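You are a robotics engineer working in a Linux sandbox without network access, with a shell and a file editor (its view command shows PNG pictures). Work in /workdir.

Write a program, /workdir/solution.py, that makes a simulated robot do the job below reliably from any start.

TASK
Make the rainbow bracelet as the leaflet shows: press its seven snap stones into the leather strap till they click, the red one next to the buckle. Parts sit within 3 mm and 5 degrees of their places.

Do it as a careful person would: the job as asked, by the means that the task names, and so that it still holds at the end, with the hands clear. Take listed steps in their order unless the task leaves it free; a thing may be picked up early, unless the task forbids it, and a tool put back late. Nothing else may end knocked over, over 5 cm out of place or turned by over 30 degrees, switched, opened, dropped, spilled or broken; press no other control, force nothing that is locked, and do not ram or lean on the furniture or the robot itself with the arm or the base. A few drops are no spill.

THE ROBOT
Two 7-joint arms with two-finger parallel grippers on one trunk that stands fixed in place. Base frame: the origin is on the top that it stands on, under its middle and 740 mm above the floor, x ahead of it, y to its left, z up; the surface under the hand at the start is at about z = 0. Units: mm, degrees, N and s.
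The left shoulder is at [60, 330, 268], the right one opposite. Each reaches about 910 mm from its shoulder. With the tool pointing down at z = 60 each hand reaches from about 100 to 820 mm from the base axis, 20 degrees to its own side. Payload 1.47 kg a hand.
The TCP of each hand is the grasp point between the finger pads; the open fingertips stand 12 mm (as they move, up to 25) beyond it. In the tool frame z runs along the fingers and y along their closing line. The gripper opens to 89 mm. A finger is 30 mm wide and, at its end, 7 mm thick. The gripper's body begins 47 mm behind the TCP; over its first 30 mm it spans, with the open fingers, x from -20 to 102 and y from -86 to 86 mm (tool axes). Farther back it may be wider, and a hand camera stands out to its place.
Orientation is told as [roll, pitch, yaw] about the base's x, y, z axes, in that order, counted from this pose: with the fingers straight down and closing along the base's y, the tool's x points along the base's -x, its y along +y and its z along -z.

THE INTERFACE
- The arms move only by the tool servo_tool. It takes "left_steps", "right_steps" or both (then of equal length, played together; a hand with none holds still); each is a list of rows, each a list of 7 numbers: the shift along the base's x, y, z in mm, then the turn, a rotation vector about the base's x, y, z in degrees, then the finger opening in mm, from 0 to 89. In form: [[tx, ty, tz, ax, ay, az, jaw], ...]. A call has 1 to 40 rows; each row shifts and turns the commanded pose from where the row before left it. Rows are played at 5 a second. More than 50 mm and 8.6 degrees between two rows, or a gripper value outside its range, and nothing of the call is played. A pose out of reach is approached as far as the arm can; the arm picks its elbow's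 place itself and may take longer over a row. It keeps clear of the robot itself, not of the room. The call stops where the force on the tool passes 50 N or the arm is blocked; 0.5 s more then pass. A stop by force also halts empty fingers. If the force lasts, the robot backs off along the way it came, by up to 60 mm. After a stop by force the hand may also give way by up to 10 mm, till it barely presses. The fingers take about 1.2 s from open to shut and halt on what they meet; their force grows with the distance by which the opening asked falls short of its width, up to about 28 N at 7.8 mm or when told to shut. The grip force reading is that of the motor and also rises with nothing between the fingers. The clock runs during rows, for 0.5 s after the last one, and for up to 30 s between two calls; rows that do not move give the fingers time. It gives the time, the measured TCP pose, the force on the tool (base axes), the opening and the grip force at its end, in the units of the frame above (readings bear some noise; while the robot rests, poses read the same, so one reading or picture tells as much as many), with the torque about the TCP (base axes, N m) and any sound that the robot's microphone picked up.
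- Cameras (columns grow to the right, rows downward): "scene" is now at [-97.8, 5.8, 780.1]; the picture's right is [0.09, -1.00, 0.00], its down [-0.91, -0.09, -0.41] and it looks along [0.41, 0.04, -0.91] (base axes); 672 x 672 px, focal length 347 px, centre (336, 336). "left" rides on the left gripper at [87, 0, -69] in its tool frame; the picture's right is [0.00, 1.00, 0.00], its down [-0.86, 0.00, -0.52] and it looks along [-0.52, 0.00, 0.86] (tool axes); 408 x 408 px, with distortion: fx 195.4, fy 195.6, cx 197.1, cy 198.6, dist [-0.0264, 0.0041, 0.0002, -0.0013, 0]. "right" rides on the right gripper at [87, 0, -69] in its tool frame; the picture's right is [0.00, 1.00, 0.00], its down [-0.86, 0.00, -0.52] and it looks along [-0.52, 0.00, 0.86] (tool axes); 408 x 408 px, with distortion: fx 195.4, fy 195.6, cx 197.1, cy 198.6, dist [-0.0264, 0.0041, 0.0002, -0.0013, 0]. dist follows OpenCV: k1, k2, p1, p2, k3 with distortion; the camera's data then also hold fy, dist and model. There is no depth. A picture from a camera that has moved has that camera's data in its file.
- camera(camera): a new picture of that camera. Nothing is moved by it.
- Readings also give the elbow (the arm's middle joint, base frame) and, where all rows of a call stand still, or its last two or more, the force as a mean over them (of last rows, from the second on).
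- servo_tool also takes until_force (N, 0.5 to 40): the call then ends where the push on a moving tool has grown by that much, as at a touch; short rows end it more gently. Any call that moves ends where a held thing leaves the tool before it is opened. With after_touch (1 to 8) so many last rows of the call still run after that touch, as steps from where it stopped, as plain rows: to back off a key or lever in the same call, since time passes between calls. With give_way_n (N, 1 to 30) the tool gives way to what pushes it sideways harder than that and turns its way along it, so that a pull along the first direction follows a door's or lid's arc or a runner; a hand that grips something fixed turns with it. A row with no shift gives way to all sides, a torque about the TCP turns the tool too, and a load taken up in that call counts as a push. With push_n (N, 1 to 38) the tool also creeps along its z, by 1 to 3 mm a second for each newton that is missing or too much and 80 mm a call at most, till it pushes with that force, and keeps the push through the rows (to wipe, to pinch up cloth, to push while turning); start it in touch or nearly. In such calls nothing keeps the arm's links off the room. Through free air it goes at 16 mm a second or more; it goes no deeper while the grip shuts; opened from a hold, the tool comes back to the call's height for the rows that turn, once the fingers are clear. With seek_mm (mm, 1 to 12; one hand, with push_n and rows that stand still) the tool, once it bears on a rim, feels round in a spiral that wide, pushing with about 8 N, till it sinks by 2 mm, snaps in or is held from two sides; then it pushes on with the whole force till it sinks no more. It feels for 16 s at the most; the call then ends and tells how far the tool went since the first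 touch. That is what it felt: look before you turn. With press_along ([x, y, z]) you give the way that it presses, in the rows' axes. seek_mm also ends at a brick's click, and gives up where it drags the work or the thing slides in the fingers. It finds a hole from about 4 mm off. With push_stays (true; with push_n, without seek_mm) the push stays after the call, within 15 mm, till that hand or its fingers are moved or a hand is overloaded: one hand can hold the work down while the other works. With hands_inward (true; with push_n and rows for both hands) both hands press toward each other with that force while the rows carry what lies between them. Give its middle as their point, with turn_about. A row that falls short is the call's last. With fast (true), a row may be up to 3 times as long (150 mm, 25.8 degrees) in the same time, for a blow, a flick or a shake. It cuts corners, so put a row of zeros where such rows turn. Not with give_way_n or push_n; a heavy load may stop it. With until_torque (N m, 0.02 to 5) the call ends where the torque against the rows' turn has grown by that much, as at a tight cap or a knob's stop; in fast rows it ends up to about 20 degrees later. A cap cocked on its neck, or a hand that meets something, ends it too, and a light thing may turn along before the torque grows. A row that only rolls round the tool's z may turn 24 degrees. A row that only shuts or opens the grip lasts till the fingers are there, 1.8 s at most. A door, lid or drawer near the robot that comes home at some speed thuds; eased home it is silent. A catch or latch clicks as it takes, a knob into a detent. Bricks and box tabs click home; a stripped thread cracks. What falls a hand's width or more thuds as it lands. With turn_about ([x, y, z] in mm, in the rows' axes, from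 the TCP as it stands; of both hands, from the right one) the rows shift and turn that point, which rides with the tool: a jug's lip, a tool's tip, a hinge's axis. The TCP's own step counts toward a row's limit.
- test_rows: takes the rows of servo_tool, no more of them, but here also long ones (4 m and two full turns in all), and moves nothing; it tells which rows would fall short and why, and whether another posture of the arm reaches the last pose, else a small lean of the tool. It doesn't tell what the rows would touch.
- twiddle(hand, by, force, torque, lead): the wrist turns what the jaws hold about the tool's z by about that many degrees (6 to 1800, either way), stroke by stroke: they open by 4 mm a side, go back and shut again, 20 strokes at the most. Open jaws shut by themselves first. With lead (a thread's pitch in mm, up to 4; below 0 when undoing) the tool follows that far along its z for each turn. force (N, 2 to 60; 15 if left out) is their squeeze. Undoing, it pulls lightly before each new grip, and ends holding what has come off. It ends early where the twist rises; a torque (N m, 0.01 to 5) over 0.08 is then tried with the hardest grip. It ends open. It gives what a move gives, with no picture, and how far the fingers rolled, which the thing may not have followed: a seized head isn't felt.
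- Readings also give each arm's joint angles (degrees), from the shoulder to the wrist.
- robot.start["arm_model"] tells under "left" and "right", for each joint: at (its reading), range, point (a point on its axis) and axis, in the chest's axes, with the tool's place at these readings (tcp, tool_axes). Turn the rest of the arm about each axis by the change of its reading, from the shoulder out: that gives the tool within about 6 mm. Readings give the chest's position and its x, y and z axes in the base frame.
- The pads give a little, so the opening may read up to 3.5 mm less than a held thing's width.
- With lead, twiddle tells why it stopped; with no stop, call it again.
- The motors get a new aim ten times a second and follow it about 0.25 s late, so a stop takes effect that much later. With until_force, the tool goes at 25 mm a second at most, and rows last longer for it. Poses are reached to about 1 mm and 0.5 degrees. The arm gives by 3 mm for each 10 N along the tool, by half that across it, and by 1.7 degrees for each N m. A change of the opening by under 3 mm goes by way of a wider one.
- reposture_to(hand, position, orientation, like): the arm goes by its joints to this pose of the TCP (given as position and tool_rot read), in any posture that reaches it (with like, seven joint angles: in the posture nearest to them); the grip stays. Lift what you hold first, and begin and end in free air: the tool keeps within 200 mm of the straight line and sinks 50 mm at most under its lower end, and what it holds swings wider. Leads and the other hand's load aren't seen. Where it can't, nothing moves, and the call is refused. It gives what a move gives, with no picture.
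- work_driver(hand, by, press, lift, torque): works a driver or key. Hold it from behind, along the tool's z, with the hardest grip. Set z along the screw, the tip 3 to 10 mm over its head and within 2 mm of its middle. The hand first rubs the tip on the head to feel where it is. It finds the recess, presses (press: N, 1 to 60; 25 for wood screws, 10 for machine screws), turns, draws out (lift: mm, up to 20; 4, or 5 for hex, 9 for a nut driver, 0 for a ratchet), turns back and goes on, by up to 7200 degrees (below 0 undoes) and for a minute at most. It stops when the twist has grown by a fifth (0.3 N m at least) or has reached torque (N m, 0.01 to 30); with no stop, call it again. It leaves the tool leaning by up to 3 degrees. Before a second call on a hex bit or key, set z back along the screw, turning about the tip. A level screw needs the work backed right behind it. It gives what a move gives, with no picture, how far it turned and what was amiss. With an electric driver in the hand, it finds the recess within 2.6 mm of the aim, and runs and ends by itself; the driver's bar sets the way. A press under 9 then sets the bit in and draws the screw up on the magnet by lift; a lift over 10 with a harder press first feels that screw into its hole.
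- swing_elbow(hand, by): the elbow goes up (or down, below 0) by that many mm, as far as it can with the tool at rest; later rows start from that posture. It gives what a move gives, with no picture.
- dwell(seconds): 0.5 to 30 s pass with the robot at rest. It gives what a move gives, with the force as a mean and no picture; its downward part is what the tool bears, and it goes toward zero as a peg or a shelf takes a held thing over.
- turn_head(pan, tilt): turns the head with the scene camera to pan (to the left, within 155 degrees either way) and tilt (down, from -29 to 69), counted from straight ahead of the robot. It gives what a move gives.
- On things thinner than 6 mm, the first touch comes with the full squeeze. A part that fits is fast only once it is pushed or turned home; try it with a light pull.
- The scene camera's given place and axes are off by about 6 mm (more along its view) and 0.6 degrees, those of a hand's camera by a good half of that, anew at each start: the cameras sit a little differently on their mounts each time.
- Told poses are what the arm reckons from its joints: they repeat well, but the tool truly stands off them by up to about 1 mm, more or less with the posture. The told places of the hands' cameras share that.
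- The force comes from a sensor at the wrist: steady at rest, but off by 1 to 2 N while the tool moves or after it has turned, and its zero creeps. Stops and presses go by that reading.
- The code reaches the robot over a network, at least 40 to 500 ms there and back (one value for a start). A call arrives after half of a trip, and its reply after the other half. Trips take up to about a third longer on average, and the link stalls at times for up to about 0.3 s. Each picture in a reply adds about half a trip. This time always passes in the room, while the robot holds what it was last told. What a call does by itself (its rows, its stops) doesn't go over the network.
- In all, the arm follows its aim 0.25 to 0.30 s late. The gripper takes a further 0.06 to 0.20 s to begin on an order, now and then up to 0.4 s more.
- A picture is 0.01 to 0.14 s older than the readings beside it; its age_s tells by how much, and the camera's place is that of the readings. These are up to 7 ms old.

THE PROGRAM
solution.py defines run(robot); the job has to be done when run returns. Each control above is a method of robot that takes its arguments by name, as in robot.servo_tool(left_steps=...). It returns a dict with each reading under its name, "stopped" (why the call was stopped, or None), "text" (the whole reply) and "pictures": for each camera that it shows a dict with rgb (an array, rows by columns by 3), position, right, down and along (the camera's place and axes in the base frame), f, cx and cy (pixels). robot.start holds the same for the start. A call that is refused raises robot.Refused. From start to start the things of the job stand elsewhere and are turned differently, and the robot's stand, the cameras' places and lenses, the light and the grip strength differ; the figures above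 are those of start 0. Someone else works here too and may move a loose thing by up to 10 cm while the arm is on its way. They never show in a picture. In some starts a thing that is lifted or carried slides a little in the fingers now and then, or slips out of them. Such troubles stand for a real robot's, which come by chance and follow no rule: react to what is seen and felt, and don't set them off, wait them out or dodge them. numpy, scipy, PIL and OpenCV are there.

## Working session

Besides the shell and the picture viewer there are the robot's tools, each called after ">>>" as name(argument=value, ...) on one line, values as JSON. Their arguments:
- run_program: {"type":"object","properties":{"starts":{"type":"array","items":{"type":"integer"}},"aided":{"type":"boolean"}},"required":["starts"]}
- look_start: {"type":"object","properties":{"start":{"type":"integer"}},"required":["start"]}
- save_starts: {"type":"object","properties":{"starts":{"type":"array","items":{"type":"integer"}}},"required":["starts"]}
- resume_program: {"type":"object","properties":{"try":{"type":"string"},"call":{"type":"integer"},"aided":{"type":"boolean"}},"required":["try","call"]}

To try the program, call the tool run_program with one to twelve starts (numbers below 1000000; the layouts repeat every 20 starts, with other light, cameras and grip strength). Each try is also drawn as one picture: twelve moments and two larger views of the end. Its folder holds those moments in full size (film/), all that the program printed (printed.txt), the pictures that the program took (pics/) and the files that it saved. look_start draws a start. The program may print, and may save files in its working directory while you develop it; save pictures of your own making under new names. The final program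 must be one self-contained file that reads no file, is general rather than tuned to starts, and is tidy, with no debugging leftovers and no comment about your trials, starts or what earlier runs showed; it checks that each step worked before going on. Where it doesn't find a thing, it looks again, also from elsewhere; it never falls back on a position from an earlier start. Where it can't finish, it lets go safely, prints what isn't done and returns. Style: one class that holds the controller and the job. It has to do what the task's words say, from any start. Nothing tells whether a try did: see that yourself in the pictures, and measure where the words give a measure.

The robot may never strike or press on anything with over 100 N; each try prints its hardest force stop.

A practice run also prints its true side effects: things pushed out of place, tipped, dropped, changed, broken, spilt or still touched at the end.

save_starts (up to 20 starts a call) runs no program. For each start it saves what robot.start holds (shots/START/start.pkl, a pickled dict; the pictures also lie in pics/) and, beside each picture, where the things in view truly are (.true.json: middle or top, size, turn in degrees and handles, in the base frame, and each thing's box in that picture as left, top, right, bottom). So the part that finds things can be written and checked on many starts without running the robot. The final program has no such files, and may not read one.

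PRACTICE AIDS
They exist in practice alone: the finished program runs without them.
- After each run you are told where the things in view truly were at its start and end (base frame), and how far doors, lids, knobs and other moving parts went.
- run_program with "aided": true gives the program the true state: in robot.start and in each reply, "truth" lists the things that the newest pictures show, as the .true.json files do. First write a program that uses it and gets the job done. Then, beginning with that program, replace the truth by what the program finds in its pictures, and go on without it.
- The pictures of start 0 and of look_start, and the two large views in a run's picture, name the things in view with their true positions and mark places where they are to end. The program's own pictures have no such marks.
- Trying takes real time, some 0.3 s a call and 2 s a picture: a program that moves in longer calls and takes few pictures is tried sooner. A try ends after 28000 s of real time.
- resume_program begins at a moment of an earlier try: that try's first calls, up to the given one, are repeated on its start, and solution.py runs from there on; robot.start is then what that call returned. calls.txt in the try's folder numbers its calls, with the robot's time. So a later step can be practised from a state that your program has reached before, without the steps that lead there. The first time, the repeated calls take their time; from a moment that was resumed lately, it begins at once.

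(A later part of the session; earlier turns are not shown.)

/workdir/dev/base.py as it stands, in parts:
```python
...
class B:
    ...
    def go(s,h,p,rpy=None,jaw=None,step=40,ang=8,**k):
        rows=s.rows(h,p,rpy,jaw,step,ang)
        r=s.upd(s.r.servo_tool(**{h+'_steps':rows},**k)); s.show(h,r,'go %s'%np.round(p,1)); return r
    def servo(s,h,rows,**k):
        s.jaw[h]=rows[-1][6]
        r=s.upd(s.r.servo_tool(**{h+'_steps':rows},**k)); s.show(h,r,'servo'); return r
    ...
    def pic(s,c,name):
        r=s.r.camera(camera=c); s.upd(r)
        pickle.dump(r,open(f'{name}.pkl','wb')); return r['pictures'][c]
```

View /workdir/pics/a.png

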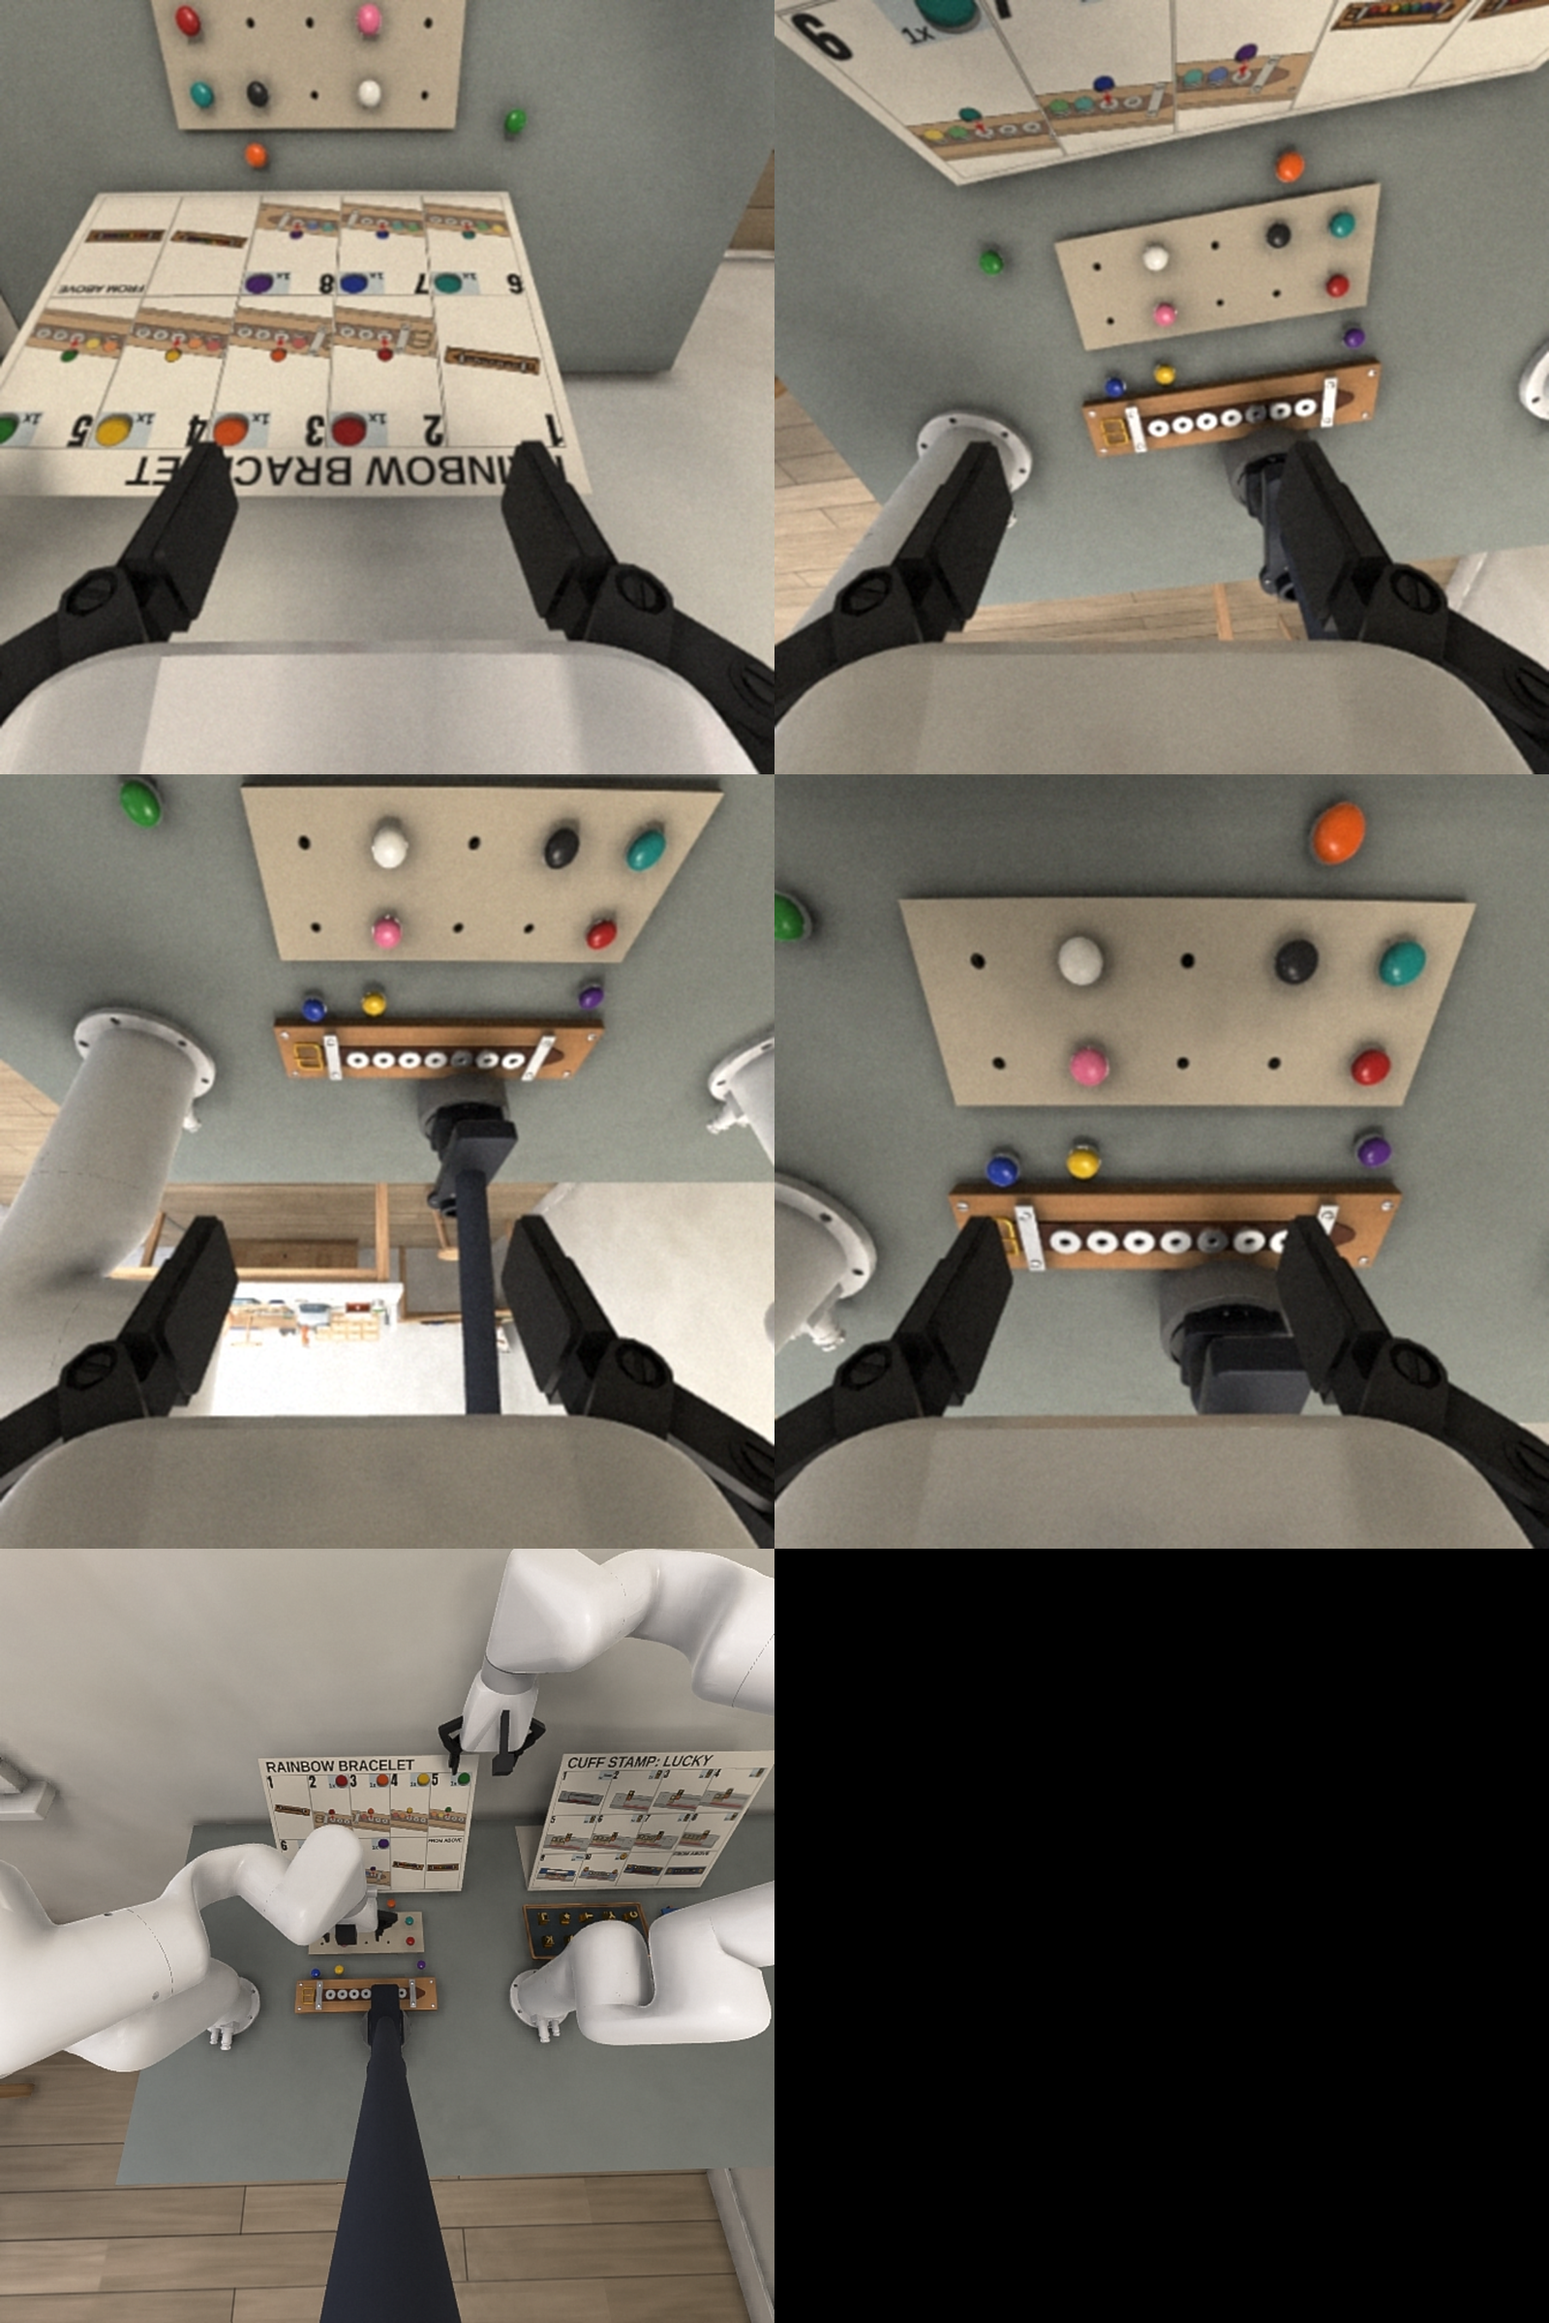

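View /workdir/runs/003_start3/film.png

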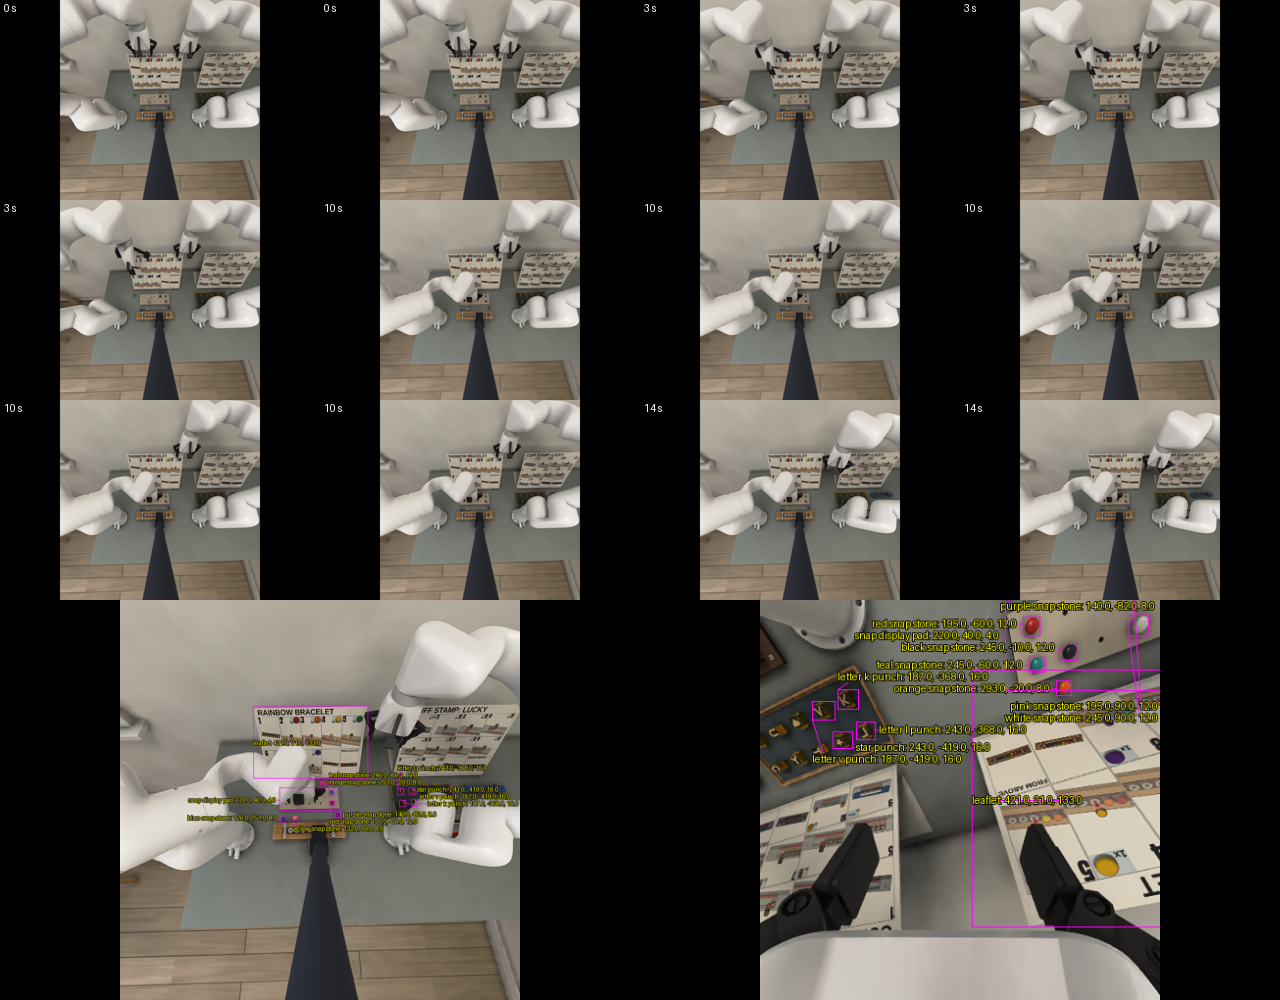

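```bash
cd /workdir; cat > dev/cam.py <<'EOF'
import numpy as np, cv2, pickle, json
from PIL import Image
def load(f,c=None):
    if f.endswith('.png'):
        p=json.load(open(f[:-4]+'.json')); p={k:(np.array(v) if isinstance(v,list) else v) for k,v in p.items()}; p['rgb']=np.array(Image.open(f).convert('RGB')); return p
    r=pickle.load(open(f,'rb')); return r['pictures'][c or list(r['pictures'])[0]]
def KD(p): return np.array([[p['f'],0,p['cx']],[0,p.get('fy',p['f']),p['cy']],[0,0,1.]]),np.array(p.get('dist',np.zeros(5)),float)
def AX(p): return np.array([p['right'],p['down'],p['along']],float)
def proj(p,X):
    X=np.asarray(X,float); c=(X-p['position'])@AX(p).T; K,d=KD(p)
    x,y=c[...,0]/c[...,2],c[...,1]/c[...,2]; r=x*x+y*y; g=1+d[0]*r+d[1]*r*r
    return np.stack([K[0,0]*(x*g+2*d[2]*x*y+d[3]*(r+2*x*x))+K[0,2],K[1,1]*(y*g+d[2]*(r+2*y*y)+2*d[3]*x*y)+K[1,2]],-1)
def ray(p,uv):
    K,d=KD(p); n=cv2.undistortPoints(np.asarray(uv,float).reshape(-1,1,2),K,d).reshape(-1,2)
    v=np.c_[n,np.ones(len(n))]@AX(p); return v/np.linalg.norm(v,axis=1)[:,None]
def onz(p,uv,z):
    v=ray(p,uv); return p['position']+v*((z-p['position'][2])/v[:,2])[:,None]
def tri(obs):
    A=np.zeros((3,3));b=np.zeros(3)
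    for p,uv in obs:
        v=ray(p,uv)[0];M=np.eye(3)-np.outer(v,v);A+=M;b+=M@p['position']
    X=np.linalg.solve(A,b); return X,[np.round(proj(p,X)-uv,1) for p,uv in obs]
def rect(p,xr,yr,z,s):
    xs=np.arange(xr[1],xr[0],-s);ys=np.arange(yr[1],yr[0],-s)
    X,Y=np.meshgrid(xs,ys,indexing='ij');uv=proj(p,np.stack([X,Y,0*X+z],-1)).astype(np.float32)
    return cv2.remap(p['rgb'],uv[...,0],uv[...,1],cv2.INTER_CUBIC)
EOF
cat > dev/t.py <<'EOF'
from cam import *
d='/workdir/runs/003_start3/'
a1,a2,a3,s2=[load(d+n+'.pkl') for n in('a1','a2','a3','s2')]
k=408/784
f=lambda u,v:np.array([u%784,v%784])*k
g=lambda u,v:np.array([u%784,v%784])*672/784
print('sock1',tri([(a1,f(1172,434)),(a2,f(362,1073)),(a3,f(1078,1257)),(s2,g(334,2019))]))
print('sock6',tri([(a1,f(1296,416)),(a2,f(493,1073)),(a3,f(1265,1257))]))
print('plate corner',tri([(a2,f(462,1150)),(a3,f(1227,1388)),(s2,g(378,2010))]))
print('plate corner2',tri([(a2,f(523,1150)),(s2,g(404,2010))]))
print('board corner',tri([(a1,f(1096,413)),(a2,f(277,1040)),(a3,f(960,1208)),(s2,g(301,2004))]))
print('board corner',tri([(a1,f(1392,423)),(a2,f(579,1092)),(a3,f(1384,1285)),(s2,g(442,2036))]))
EOF
cd dev; python3 t.py
cd /workdir; cat dev/base.py > solution.py; cat >> solution.py <<'EOF'
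def run(robot):
    b=B(robot)
    b.go('right',[300,-200,300],[0,0,-20])
    b.go('left',[280,200,250],[0,0,90])
    b.go('left',[170,130,100],[0,0,90]); b.pic('left','a1')
    b.go('left',[170,130,60],[0,0,90]); b.pic('left','a2')
    b.go('left',[170,100,70],[0,0,180]); b.pic('left','a3')
    b.go('left',[170,100,70],[0,0,270]); b.pic('left','a4')
    b.go('left',[220,200,100],[0,0,135])
    b.go('left',[259,319,60],[0,0,90]); b.pic('left','g1')
    b.go('left',[259,260,40],[0,0,90]); b.pic('left','g2')
    b.go('left',[259,300,35],[0,-25,90]); b.pic('left','g3')
    b.go('left',[259,260,60],[0,0,90])
    for jaw in (89,60,40,30,20,0):
        b.go('left',[259,260,35],[0,0,90],jaw=jaw)
        b.servo('left',[[0,0,0,0,0,0,jaw]]*3)
        b.pic('left','j%d'%jaw)
        r=b.servo('left',[[0,0,-1,0,0,0,jaw]]*30,until_force=3); print(r['text'][:300])
        b.servo('left',[[0,0,0,0,0,0,jaw]]*3)
        b.go('left',[259,260,35],[0,0,90])
    b.go('left',[280,240,60],[0,0,0],jaw=89); b.pic('left','b1')
    b.go('left',[323,226,50],[0,0,0]); b.pic('left','b2')
    b.go('left',[310,226,45],[0,-25,20]); b.pic('left','b3')
    b.go('left',[300,226,80],[0,0,20])
    b.go('left',[280,0,120],[0,0,180],jaw=20)
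    b.go('right',[280,-160,130],[0,0,-140])
    b.go('right',[280,-160,130],[0,0,-270])
    b.go('right',[280,-80,120],[0,-40,-270]); b.pic('right','f1')
    b.go('left',[280,20,120],[0,0,270],jaw=20); b.pic('right','f2')
EOF
```

```text
sock1 (array([ 71.13929558, 118.12093334,  15.53123202]), [array([0.6, 0.4]), array([-0.1, -1.1]), array([-0.2,  0.8]), array([-0.3, -0.1])])
sock6 (array([81.84942856, -3.80042699, 26.57926784]), [array([ 0. , -0.1]), array([ 0.6, -0.5]), array([-0.7,  0.8])])
plate corner (array([66.17632478, 26.78037009, 99.59360915]), [array([ 2.2, -0.5]), array([2.1, 0.3]), array([-2.4,  0.6])])
plate corner2 (array([ 65.27349756, -25.34458149,  99.56624115]), [array([ 1.7, -0.1]), array([-1.1,  0.5])])
board corner (array([107.02873694, 191.23481056,   9.48048612]), [array([0.1, 0.3]), array([ 0.2, -1.4]), array([-0.3,  1.4]), array([-0.1, -0.1])])
board corner (array([  32.70473485, -110.33713262,    5.19842606]), [array([-0.8,  1.7]), array([-0.2, -1.1]), array([ 1.4, -0.5]), array([ 0.3, -0.3])])
```

>>> run_program(starts=[0], aided=true)

```text
start 0: the program ran to its end; ended at 114 s after 68 calls; force stops 0; side effects: none; picture: runs/004_start0/film.png
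truly, at the start (base frame, mm): red snap stone middle [291.0, -59.0, 8.0], turned -24.0 degrees; orange snap stone middle [391.0, 86.0, 8.0], turned 98.0 degrees; yellow snap stone middle [243.0, 92.0, 8.0], turned 73.0 degrees; green snap stone middle [259.0, 319.0, 8.0], turned -37.0 degrees; teal snap stone middle [345.0, -10.0, 12.0], turned -90.0 degrees; blue snap stone middle [323.0, 226.0, 9.0], turned 145.0 degrees; purple snap stone middle [226.0, 38.0, 8.0], turned 127.0 degrees; leaflet middle [519.0, 90.0, 133.0], turned -90.0 degrees; white snap stone middle [345.0, 140.0, 12.0], turned -90.0 degrees; pink snap stone middle [295.0, 140.0, 12.0], turned -90.0 degrees; black snap stone middle [345.0, 40.0, 12.0], turned -90.0 degrees; snap display pad middle [320.0, 90.0, 4.0], turned -90.0 degrees; letter l punch middle [343.0, -318.0, 16.0], turned 90.0 degrees; letter k punch middle [287.0, -318.0, 16.0], turned -90.0 degrees; star punch middle [343.0, -369.0, 16.0], turned -96.0 degrees; letter v punch middle [287.0, -369.0, 16.0], turned 90.0 degrees
truly, at the end (base frame, mm): red snap stone middle [291.0, -59.0, 8.0], turned -24.0 degrees; orange snap stone middle [391.0, 86.0, 8.0], turned 98.0 degrees; yellow snap stone middle [243.0, 92.0, 8.0], turned 73.0 degrees; green snap stone middle [259.0, 319.0, 8.0], turned -37.0 degrees; teal snap stone middle [345.0, -10.0, 12.0], turned -90.0 degrees; blue snap stone middle [323.0, 226.0, 9.0], turned 145.0 degrees; purple snap stone middle [226.0, 38.0, 8.0], turned 127.0 degrees; black snap stone middle [345.0, 40.0, 12.0], turned -90.0 degrees; snap display pad middle [320.0, 90.0, 4.0], turned -90.0 degrees; pink snap stone middle [295.0, 140.0, 12.0], turned -90.0 degrees; white snap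 stone middle [345.0, 140.0, 12.0], turned -90.0 degrees; leaflet middle [519.0, 90.0, 133.0], turned -90.0 degrees; letter k punch middle [287.0, -318.0, 16.0], turned -90.0 degrees; letter l punch middle [343.0, -318.0, 16.0], turned 90.0 degrees; letter v punch middle [287.0, -369.0, 16.0], turned 90.0 degrees; type tray middle [315.0, -420.0, 6.0], turned -90.0 degrees
-34.8, 26.2, -49.1] stop stopped in row 12 (left hand): the force on the tool changed by as much as was asked; the commanded pose now lies on the row's line, as far along as the tool got {}
clock: 83.2
left_position: [259.3, 259.5, 24.2]
left_tool_rot: [0.1, -0.1, 90.0]
left_force: [-0.4, -0.4, 1.3]
left_torque: [0.01, -0.07, 0.0]
left_finger_gap: 0.0
left_grip_force: 22.6
left_joint angles: [42.0, -25.3, -35.8, 179.1, -34.8, 26.2, -49.1]
left_elbow: [15.9, 411.1, 550.8]
right_position
servo t 84.7 p [259.3, 259.5, 24.2] [0.0, -0.1, 90.0] F [-0.1, -0.3, 1.4] T [0.03, -0.07, 0.01] gap 0.0 22.4 q [42.0, -25.3, -35.8, 179.1, -34.8, 26.1, -49.1] stop None {}
go [259 260  35] t 85.8 p [258.8, 260.0, 35.5] [0.0, -0.2, 90.0] F [-0.3, -0.1, -0.3] T [0.01, -0.04, 0.0] gap 0.0 22.3 q [41.3, -30.4, -34.8, 179.2, -34.3, 31.2, -49.4] stop None {}
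go [280 240  60] t 89.0 p [280.4, 239.8, 59.2] [-0.1, 0.1, 0.1] F [-0.2, 0.1, -0.5] T [-0.02, -0.03, -0.08] gap 88.8 0.1 q [61.3, -36.7, -51.3, 172.0, -43.9, 42.1, -128.1] stop None {}
go [323 226  50] t 90.7 p [324.0, 225.6, 50.1] [0.0, 0.2, 0.1] F [0.0, 0.2, -0.7] T [-0.04, -0.02, -0.08] gap 88.8 0.0 q [73.0, -22.9, -59.7, 164.2, -37.1, 33.8, -132.2] stop None {}
go [310 226  45] t 92.9 p [308.7, 226.2, 44.6] [0.1, -25.3, 19.6] F [0.0, -0.2, -0.4] T [0.04, -0.02, -0.04] gap 88.8 0.1 q [49.8, -20.6, -27.8, 174.0, -81.4, 26.4, -62.6] stop None {}
go [300 226  80] t 95.0 p [299.8, 226.6, 80.4] [0.1, 0.2, 20.4] F [-0.2, -0.5, 0.0] T [0.06, -0.04, -0.05] gap 88.8 0.0 q [63.0, -34.6, -47.2, 167.1, -36.4, 44.4, -110.3] stop None {}
go [280   0 120] t 99.9 p [280.4, 0.1, 120.3] [0.0, -0.2, 179.7] F [0.0, 0.1, -0.4] T [-0.02, 0.0, 0.02] gap 20.0 0.2 q [61.0, -4.3, -4.9, 141.1, -0.3, 43.3, 56.0] stop None {}
go [ 280 -160  130] t 103.7 p [279.8, -160.2, 130.6] [0.0, -0.2, -139.9] F [-0.2, -0.6, 0.3] T [0.13, 0.01, -0.07] gap 88.8 0.0 q [10.1, -34.6, 29.2, 161.6, 20.6, 51.5, -18.6] stop None {}
go [ 280 -160  130] t 107.9 p [279.6, -159.3, 130.3] [0.0, 0.4, 90.0] F [0.4, -0.3, -0.2] T [0.07, 0.09, -0.04] gap 88.8 0.0 q [-14.3, -48.2, 53.3, 159.4, 42.0, 62.1, 94.5] stop None {}
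go [280 -80 120] t 109.9 p [280.0, -80.6, 119.6] [0.0, -40.1, 89.9] F [-0.3, -0.3, -0.3] T [0.1, -0.01, -0.06] gap 88.8 0.0 q [-4.0, -32.6, 39.6, 167.1, 84.5, 51.7, 59.7] stop None {}
go [280  20 120] t 113.7 p [280.3, 20.4, 119.8] [0.1, -0.3, -89.9] F [0.0, -0.2, -0.1] T [0.03, 0.0, -0.01] gap 20.0 0.0 q [58.4, -7.6, -3.8, 144.8, -0.6, 42.4, 145.1] stop None {}
```

```bash
cd /workdir/runs/004_start0; grep -E "^(go|servo)" printed.txt | cut -c1-215 | head -42; cat > /workdir/dev/pk.py <<'EOF'
import sys; sys.path.insert(0,'/workdir/dev')
from cam import *
out=sys.argv[1]; size=int(sys.argv[2]); cols=int(sys.argv[3]); fs=sys.argv[4:]
rows=(len(fs)+cols-1)//cols
W=Image.new('RGB',(cols*size,rows*size))
for i,f in enumerate(fs):
    f,*c=f.split(':'); im=Image.fromarray(load(f if '.' in f[-4:] else f+'.pkl')['rgb'])
    if c:
        u,v,h=map(int,c[0].split(',')); im=im.crop((u-h,v-h,u+h,v+h))
    W.paste(im.resize((size,size),Image.BICUBIC),((i%cols)*size,(i//cols)*size))
W.save('/workdir/pics/'+out)
EOF
python3 /workdir/dev/pk.py a.png 408 4 a1 a2 a3 a4 g1 g2 g3 b1 b2 b3 f1 f2 j60 j30 j20 j0
```

```text
go [ 300 -200  300] t 1.5 p [299.0, -200.8, 299.8] [0.2, -0.2, -20.3] F [-0.1, -0.3, 0.1] T [0.06, -0.01, -0.02] gap 88.8 0.1 q [33.6, -41.8, -3.7, 140.4, -2.5, 81.1, -128.4] stop None {}
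go [280 200 250] t 4.9 p [280.4, 199.8, 251.2] [0.0, 0.2, 90.0] F [0.2, 0.0, 0.1] T [0.01, 0.05, 0.08] gap 88.8 0.0 q [54.9, -48.1, -18.7, 149.8, -14.1, 77.0, -44.6] stop None {}
go [170 130 100] t 6.7 p [169.7, 129.7, 99.9] [0.2, -0.3, 90.0] F [-0.6, 0.5, -0.6] T [-0.03, -0.07, 0.07] gap 88.8 0.1 q [65.1, -40.1, -4.8, 173.4, -4.3, 47.1, -25.6] stop None {}
go [170 130  60] t 8.2 p [170.6, 130.2, 60.3] [-0.3, 0.1, 90.1] F [-0.3, 0.3, 0.3] T [-0.03, -0.02, 0.07] gap 88.8 0.0 q [64.6, -30.9, -4.9, 176.6, -4.9, 34.1, -25.5] stop None {}
go [170 100  70] t 11.8 p [170.4, 99.7, 69.7] [-0.1, 0.1, 179.9] F [0.3, 0.3, 0.5] T [-0.03, 0.06, 0.09] gap 88.8 0.0 q [52.0, -26.0, 15.6, 170.7, 11.6, 35.1, 56.4] stop None {}
go [170 100  70] t 15.4 p [170.4, 99.1, 69.4] [0.2, 0.1, -90.0] F [-0.2, 0.2, 0.2] T [-0.02, -0.04, 0.07] gap 88.8 0.0 q [37.1, -28.7, 34.1, 169.9, 25.9, 37.3, 136.7] stop None {}
go [220 200 100] t 20.1 p [220.2, 199.7, 100.2] [-0.1, -0.1, 134.7] F [0.1, -0.3, -0.1] T [0.04, 0.02, 0.1] gap 88.8 0.1 q [46.8, -48.8, -10.3, 177.1, -10.0, 51.8, 0.9] stop None {}
go [259 319  60] t 22.1 p [258.3, 320.0, 59.4] [0.1, 0.0, 90.2] F [0.1, 0.0, -0.5] T [0.0, 0.01, 0.07] gap 88.8 0.1 q [27.8, -46.6, -40.1, 180.0, -40.0, 46.7, -62.1] stop None {}
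go [259 260  40] t 23.8 p [258.8, 259.0, 40.1] [0.2, -0.4, 90.0] F [-0.2, -0.1, 0.0] T [0.0, -0.02, 0.06] gap 88.8 0.0 q [42.1, -32.2, -35.0, 178.8, -34.2, 33.6, -48.9] stop None {}
go [259 300  35] t 26.0 p [259.6, 299.9, 35.6] [-0.4, -24.8, 90.3] F [0.0, 0.3, 0.0] T [-0.02, 0.01, 0.08] gap 88.8 0.0 q [42.3, -18.8, -18.1, 172.4, -41.7, 45.1, -29.2] stop None {}
go [259 260  60] t 28.0 p [257.9, 259.9, 60.2] [-0.1, 0.1, 89.9] F [0.3, 0.3, 0.0] T [-0.03, 0.05, 0.07] gap 88.8 0.0 q [41.5, -40.6, -33.8, 178.6, -32.9, 41.7, -49.7] stop None {}
go [259 260  35] t 29.0 p [259.0, 261.0, 34.4] [0.1, -0.1, 89.9] F [0.0, 0.3, 0.1] T [-0.04, 0.01, 0.07] gap 88.8 0.1 q [41.9, -30.3, -36.2, 179.1, -35.3, 31.1, -49.2] stop None {}
servo t 30.5 p [259.1, 260.9, 34.7] [-0.1, 0.0, 89.9] F [0.1, 0.3, 0.2] T [-0.03, 0.01, 0.08] gap 88.8 0.1 q [41.7, -30.4, -36.1, 179.2, -35.4, 31.0, -49.2] stop None {}
servo t 36.6 p [259.4, 260.4, 12.2] [0.0, 0.0, 89.9] F [-0.2, 0.1, 0.3] T [-0.01, 0.0, 0.0] gap 88.8 0.4 q [43.0, -19.8, -37.7, 179.1, -36.3, 20.6, -48.6] stop stopped in row 25 (left hand): the force on the tool ch
servo t 38.1 p [259.4, 260.4, 12.2] [0.0, 0.0, 89.9] F [-0.3, 0.3, 0.1] T [-0.01, -0.02, -0.01] gap 88.8 0.4 q [43.0, -19.9, -37.7, 179.1, -36.3, 20.6, -48.6] stop None {}
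go [259 260  35] t 39.1 p [258.7, 259.5, 35.2] [0.1, 0.2, 89.9] F [0.1, -0.2, -0.6] T [0.03, 0.02, 0.0] gap 88.8 0.0 q [41.9, -30.5, -36.1, 179.1, -34.7, 31.2, -49.6] stop None {}
go [259 260  35] t 40.7 p [259.4, 260.9, 35.1] [0.2, 0.2, 89.9] F [0.3, 0.4, -0.2] T [-0.07, 0.05, 0.0] gap 59.9 0.0 q [41.9, -30.3, -36.3, 179.0, -34.7, 31.2, -49.9] stop None {}
servo t 42.2 p [259.5, 260.9, 35.1] [0.2, 0.2, 89.9] F [0.1, 0.4, -0.4] T [-0.07, 0.03, -0.01] gap 59.9 0.0 q [41.9, -30.3, -36.3, 179.0, -34.7, 31.2, -49.9] stop None {}
servo t 46.5 p [259.5, 259.8, 21.2] [0.2, -0.3, 89.9] F [-0.1, 0.2, 0.5] T [0.0, -0.04, 0.01] gap 59.9 0.8 q [42.7, -23.9, -36.7, 178.9, -35.5, 25.1, -48.8] stop stopped in row 15 (left hand): the force on the tool 
servo t 48.0 p [259.5, 259.8, 21.2] [0.2, -0.3, 89.9] F [-0.2, -0.1, 0.6] T [0.0, -0.05, 0.0] gap 59.9 0.0 q [42.7, -23.9, -36.7, 178.9, -35.4, 25.1, -48.8] stop None {}
go [259 260  35] t 49.1 p [259.0, 260.8, 35.2] [0.1, 0.2, 90.4] F [-0.3, 0.0, 0.2] T [-0.01, -0.05, 0.01] gap 59.9 0.0 q [41.4, -30.7, -35.9, 179.2, -34.7, 31.3, -49.5] stop None {}
go [259 260  35] t 50.7 p [258.8, 259.9, 35.0] [-0.3, 0.2, 89.9] F [-0.1, -0.4, -0.2] T [0.06, -0.01, 0.0] gap 40.0 0.0 q [41.2, -30.8, -35.5, 179.5, -35.2, 30.8, -49.3] stop None {}
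servo t 52.1 p [258.8, 259.8, 35.0] [-0.3, 0.2, 89.9] F [-0.2, -0.4, -0.1] T [0.05, -0.02, 0.0] gap 40.0 0.0 q [41.2, -30.8, -35.5, 179.5, -35.2, 30.8, -49.3] stop None {}
servo t 55.9 p [258.9, 259.8, 24.3] [-0.3, 0.1, 89.9] F [0.2, -0.2, 0.6] T [-0.01, 0.03, 0.01] gap 40.0 0.0 q [41.6, -25.8, -36.3, 179.5, -35.9, 25.9, -48.9] stop stopped in row 13 (left hand): the force on the tool
servo t 57.3 p [258.8, 259.8, 24.4] [-0.3, 0.2, 89.9] F [0.2, 0.0, 0.6] T [0.0, 0.0, 0.0] gap 40.0 0.1 q [41.6, -25.8, -36.2, 179.5, -35.9, 25.9, -48.9] stop None {}
go [259 260  35] t 58.4 p [259.4, 259.7, 34.6] [0.2, -0.3, 89.9] F [0.1, 0.4, 0.0] T [-0.06, 0.02, 0.0] gap 40.0 0.1 q [41.9, -29.8, -35.4, 178.9, -34.5, 31.0, -49.3] stop None {}
go [259 260  35] t 59.9 p [258.7, 260.1, 35.1] [-0.3, 0.2, 89.9] F [-0.2, 0.3, 0.2] T [-0.03, -0.05, 0.0] gap 30.0 0.1 q [41.1, -30.7, -35.4, 179.5, -35.1, 30.8, -49.4] stop None {}
servo t 61.4 p [258.8, 260.1, 35.2] [-0.3, 0.2, 89.9] F [-0.3, 0.3, 0.2] T [-0.03, -0.05, 0.0] gap 30.0 0.0 q [41.1, -30.7, -35.4, 179.5, -35.1, 30.8, -49.4] stop None {}
servo t 65.0 p [258.8, 259.7, 25.2] [-0.3, 0.1, 89.9] F [0.1, -0.1, 0.2] T [-0.01, 0.01, 0.01] gap 30.0 0.1 q [41.5, -26.1, -36.1, 179.5, -35.7, 26.2, -49.1] stop stopped in row 12 (left hand): the force on the tool
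servo t 66.5 p [258.8, 259.7, 25.2] [-0.3, 0.1, 89.9] F [0.1, -0.1, 0.2] T [0.01, 0.02, 0.01] gap 30.0 0.1 q [41.5, -26.1, -36.1, 179.5, -35.7, 26.2, -49.1] stop None {}
go [259 260  35] t 67.5 p [259.2, 261.1, 35.2] [0.1, -0.1, 90.1] F [-0.5, 0.1, -0.2] T [-0.02, -0.06, 0.0] gap 30.0 0.1 q [41.4, -30.3, -35.3, 179.1, -34.6, 31.1, -49.5] stop None {}
go [259 260  35] t 69.1 p [258.2, 259.6, 34.9] [0.1, -0.2, 90.0] F [-0.4, 0.3, -0.2] T [-0.06, -0.05, 0.0] gap 20.0 0.0 q [41.6, -30.2, -35.1, 179.2, -34.4, 31.1, -49.1] stop None {}
servo t 70.5 p [258.2, 259.6, 34.9] [0.1, -0.2, 90.0] F [-0.2, 0.1, -0.2] T [-0.03, -0.02, 0.0] gap 20.0 0.0 q [41.6, -30.2, -35.1, 179.2, -34.4, 31.1, -49.1] stop None {}
servo t 74.1 p [259.2, 259.2, 25.1] [0.1, -0.2, 90.0] F [-0.2, -0.1, 1.0] T [-0.03, 0.02, 0.0] gap 20.0 0.0 q [42.1, -25.8, -35.8, 179.1, -34.9, 26.7, -48.9] stop stopped in row 12 (left hand): the force on the tool
servo t 75.5 p [259.3, 259.2, 25.1] [0.1, -0.2, 90.0] F [0.2, 0.1, 0.7] T [-0.02, 0.05, 0.0] gap 20.0 0.0 q [42.1, -25.7, -35.8, 179.1, -34.9, 26.7, -49.0] stop None {}
go [259 260  35] t 76.5 p [258.2, 260.6, 34.9] [0.0, 0.4, 90.0] F [0.3, -0.3, 0.3] T [0.05, 0.04, 0.01] gap 20.0 0.1 q [41.1, -30.6, -35.6, 179.4, -34.5, 30.9, -50.0] stop None {}
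go [259 260  35] t 78.1 p [259.5, 259.6, 35.2] [0.1, -0.2, 90.0] F [0.4, -0.2, 0.4] T [0.03, 0.05, 0.01] gap 0.0 22.6 q [41.7, -29.9, -35.0, 179.0, -34.2, 30.9, -49.3] stop None {}
servo t 79.5 p [259.6, 259.5, 35.2] [0.1, -0.2, 90.0] F [0.4, -0.2, 0.4] T [0.03, 0.07, 0.01] gap 0.0 22.8 q [41.7, -29.9, -35.0, 179.0, -34.2, 30.9, -49.3] stop None {}
servo t 83.2 p [259.3, 259.5, 24.2] [0.1, -0.1, 90.0] F [-0.4, -0.4, 1.3] T [0.01, -0.07, 0.0] gap 0.0 22.6 q [42.0, -25.3, -35.8, 179.1, -34.8, 26.2, -49.1] stop stopped in row 12 (left hand): the force on the tool
servo t 84.7 p [259.3, 259.5, 24.2] [0.0, -0.1, 90.0] F [-0.1, -0.3, 1.4] T [0.03, -0.07, 0.01] gap 0.0 22.4 q [42.0, -25.3, -35.8, 179.1, -34.8, 26.1, -49.1] stop None {}
go [259 260  35] t 85.8 p [258.8, 260.0, 35.5] [0.0, -0.2, 90.0] F [-0.3, -0.1, -0.3] T [0.01, -0.04, 0.0] gap 0.0 22.3 q [41.3, -30.4, -34.8, 179.2, -34.3, 31.2, -49.4] stop None {}
go [280 240  60] t 89.0 p [280.4, 239.8, 59.2] [-0.1, 0.1, 0.1] F [-0.2, 0.1, -0.5] T [-0.02, -0.03, -0.08] gap 88.8 0.1 q [61.3, -36.7, -51.3, 172.0, -43.9, 42.1, -128.1] stop None {}
```

View /workdir/pics/a.png

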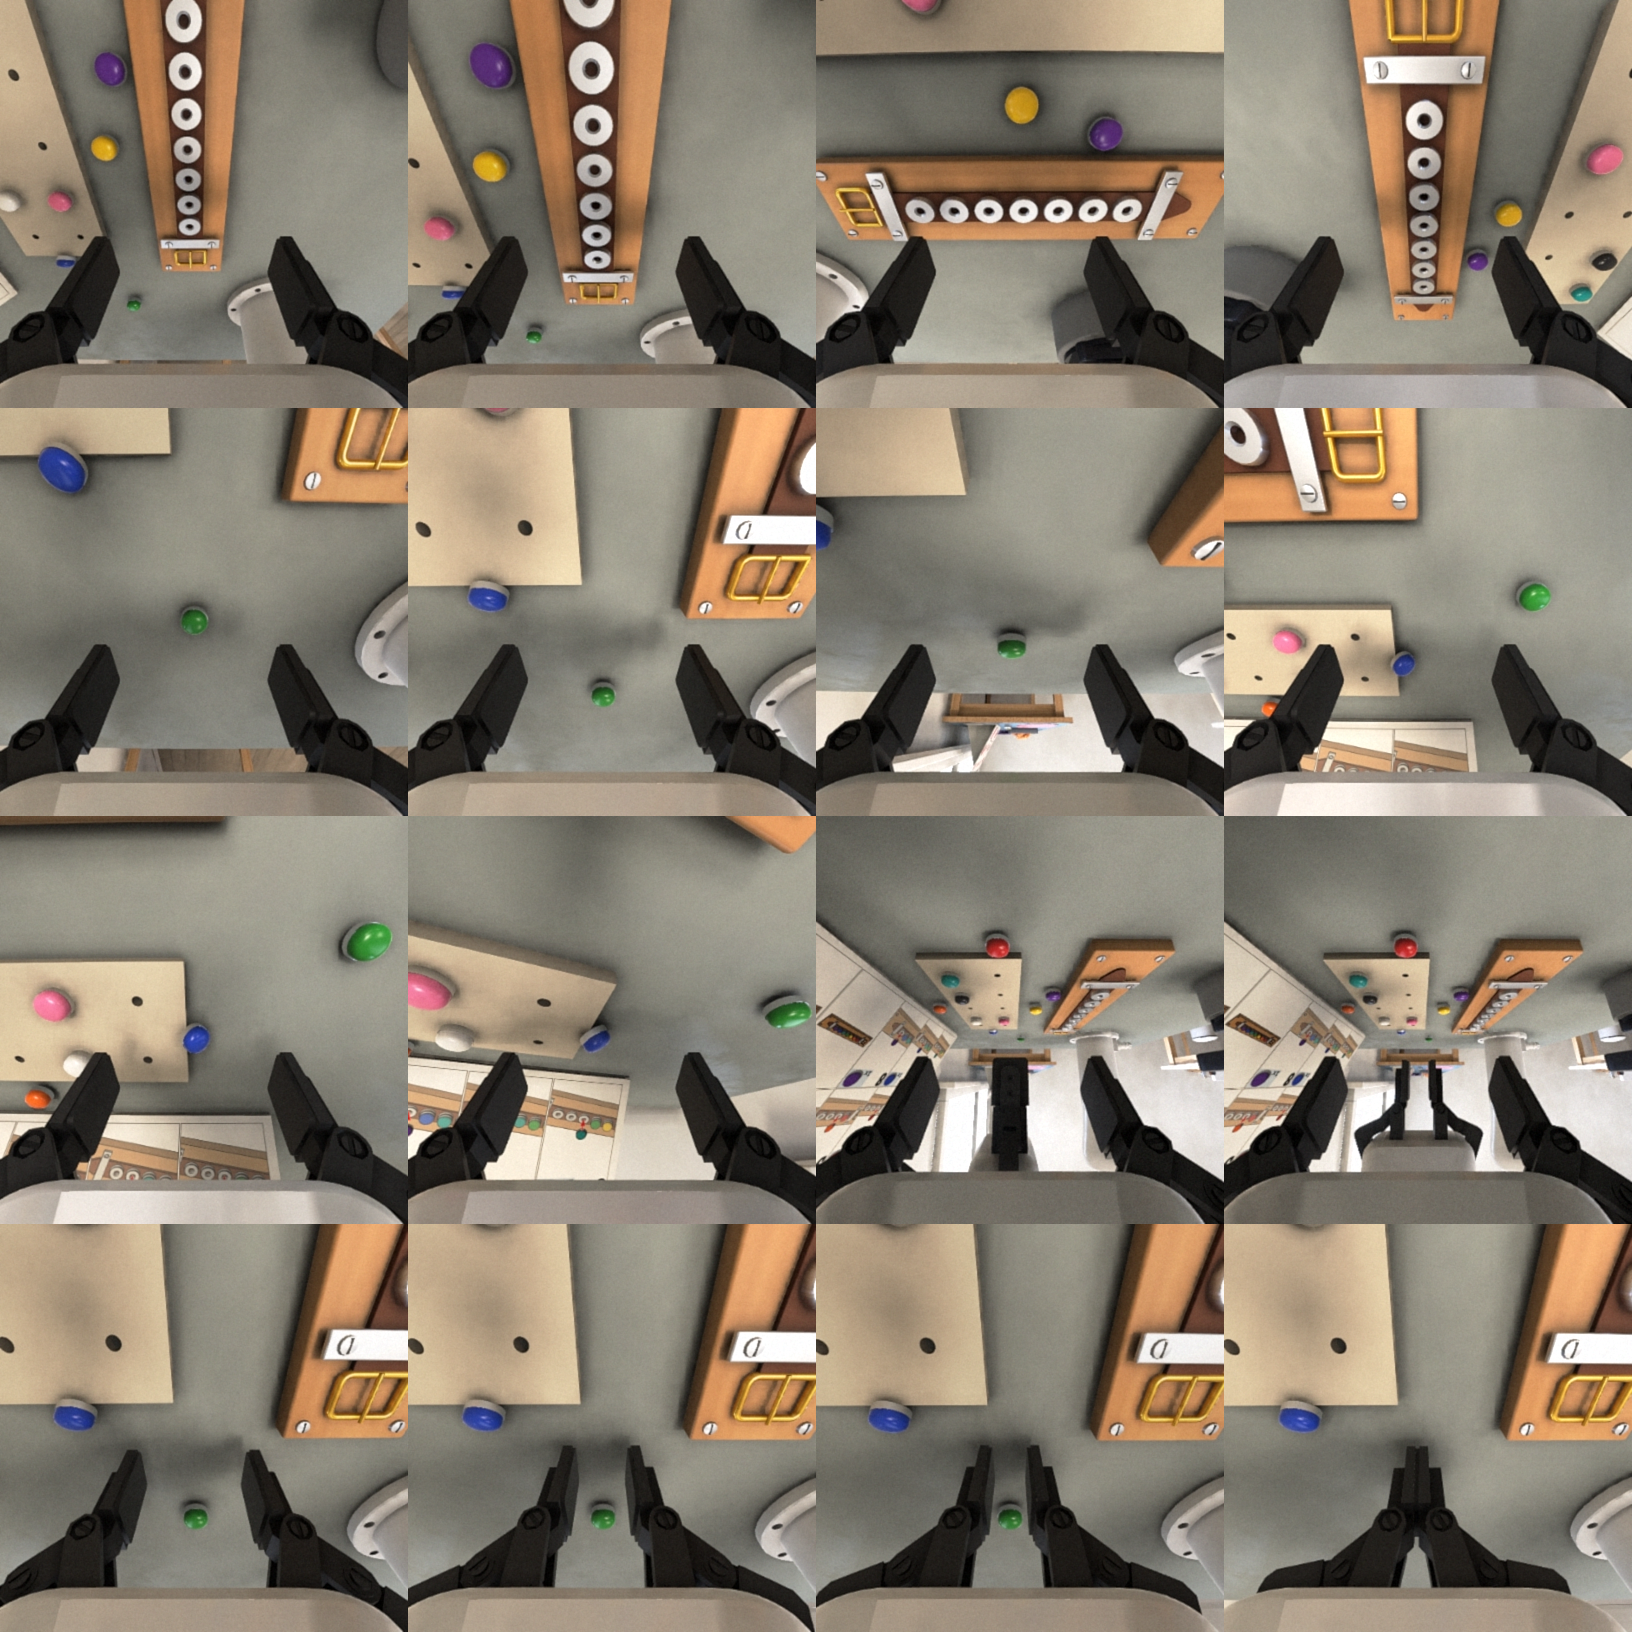

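```bash
cd /workdir/runs/004_start0; python3 /workdir/dev/pk.py a.png 400 4 g3:196,236,22 b3:378,196,30 j60:75,190,30 g1:62,60,32 a2:182,68,32 a2:187,170,24 f1:181,130,20 a3:289,132,24 g2:195,286,20 b2:196,222,20 f1:195,290,60 f2:195,300,70
```

```text
(no output)
```

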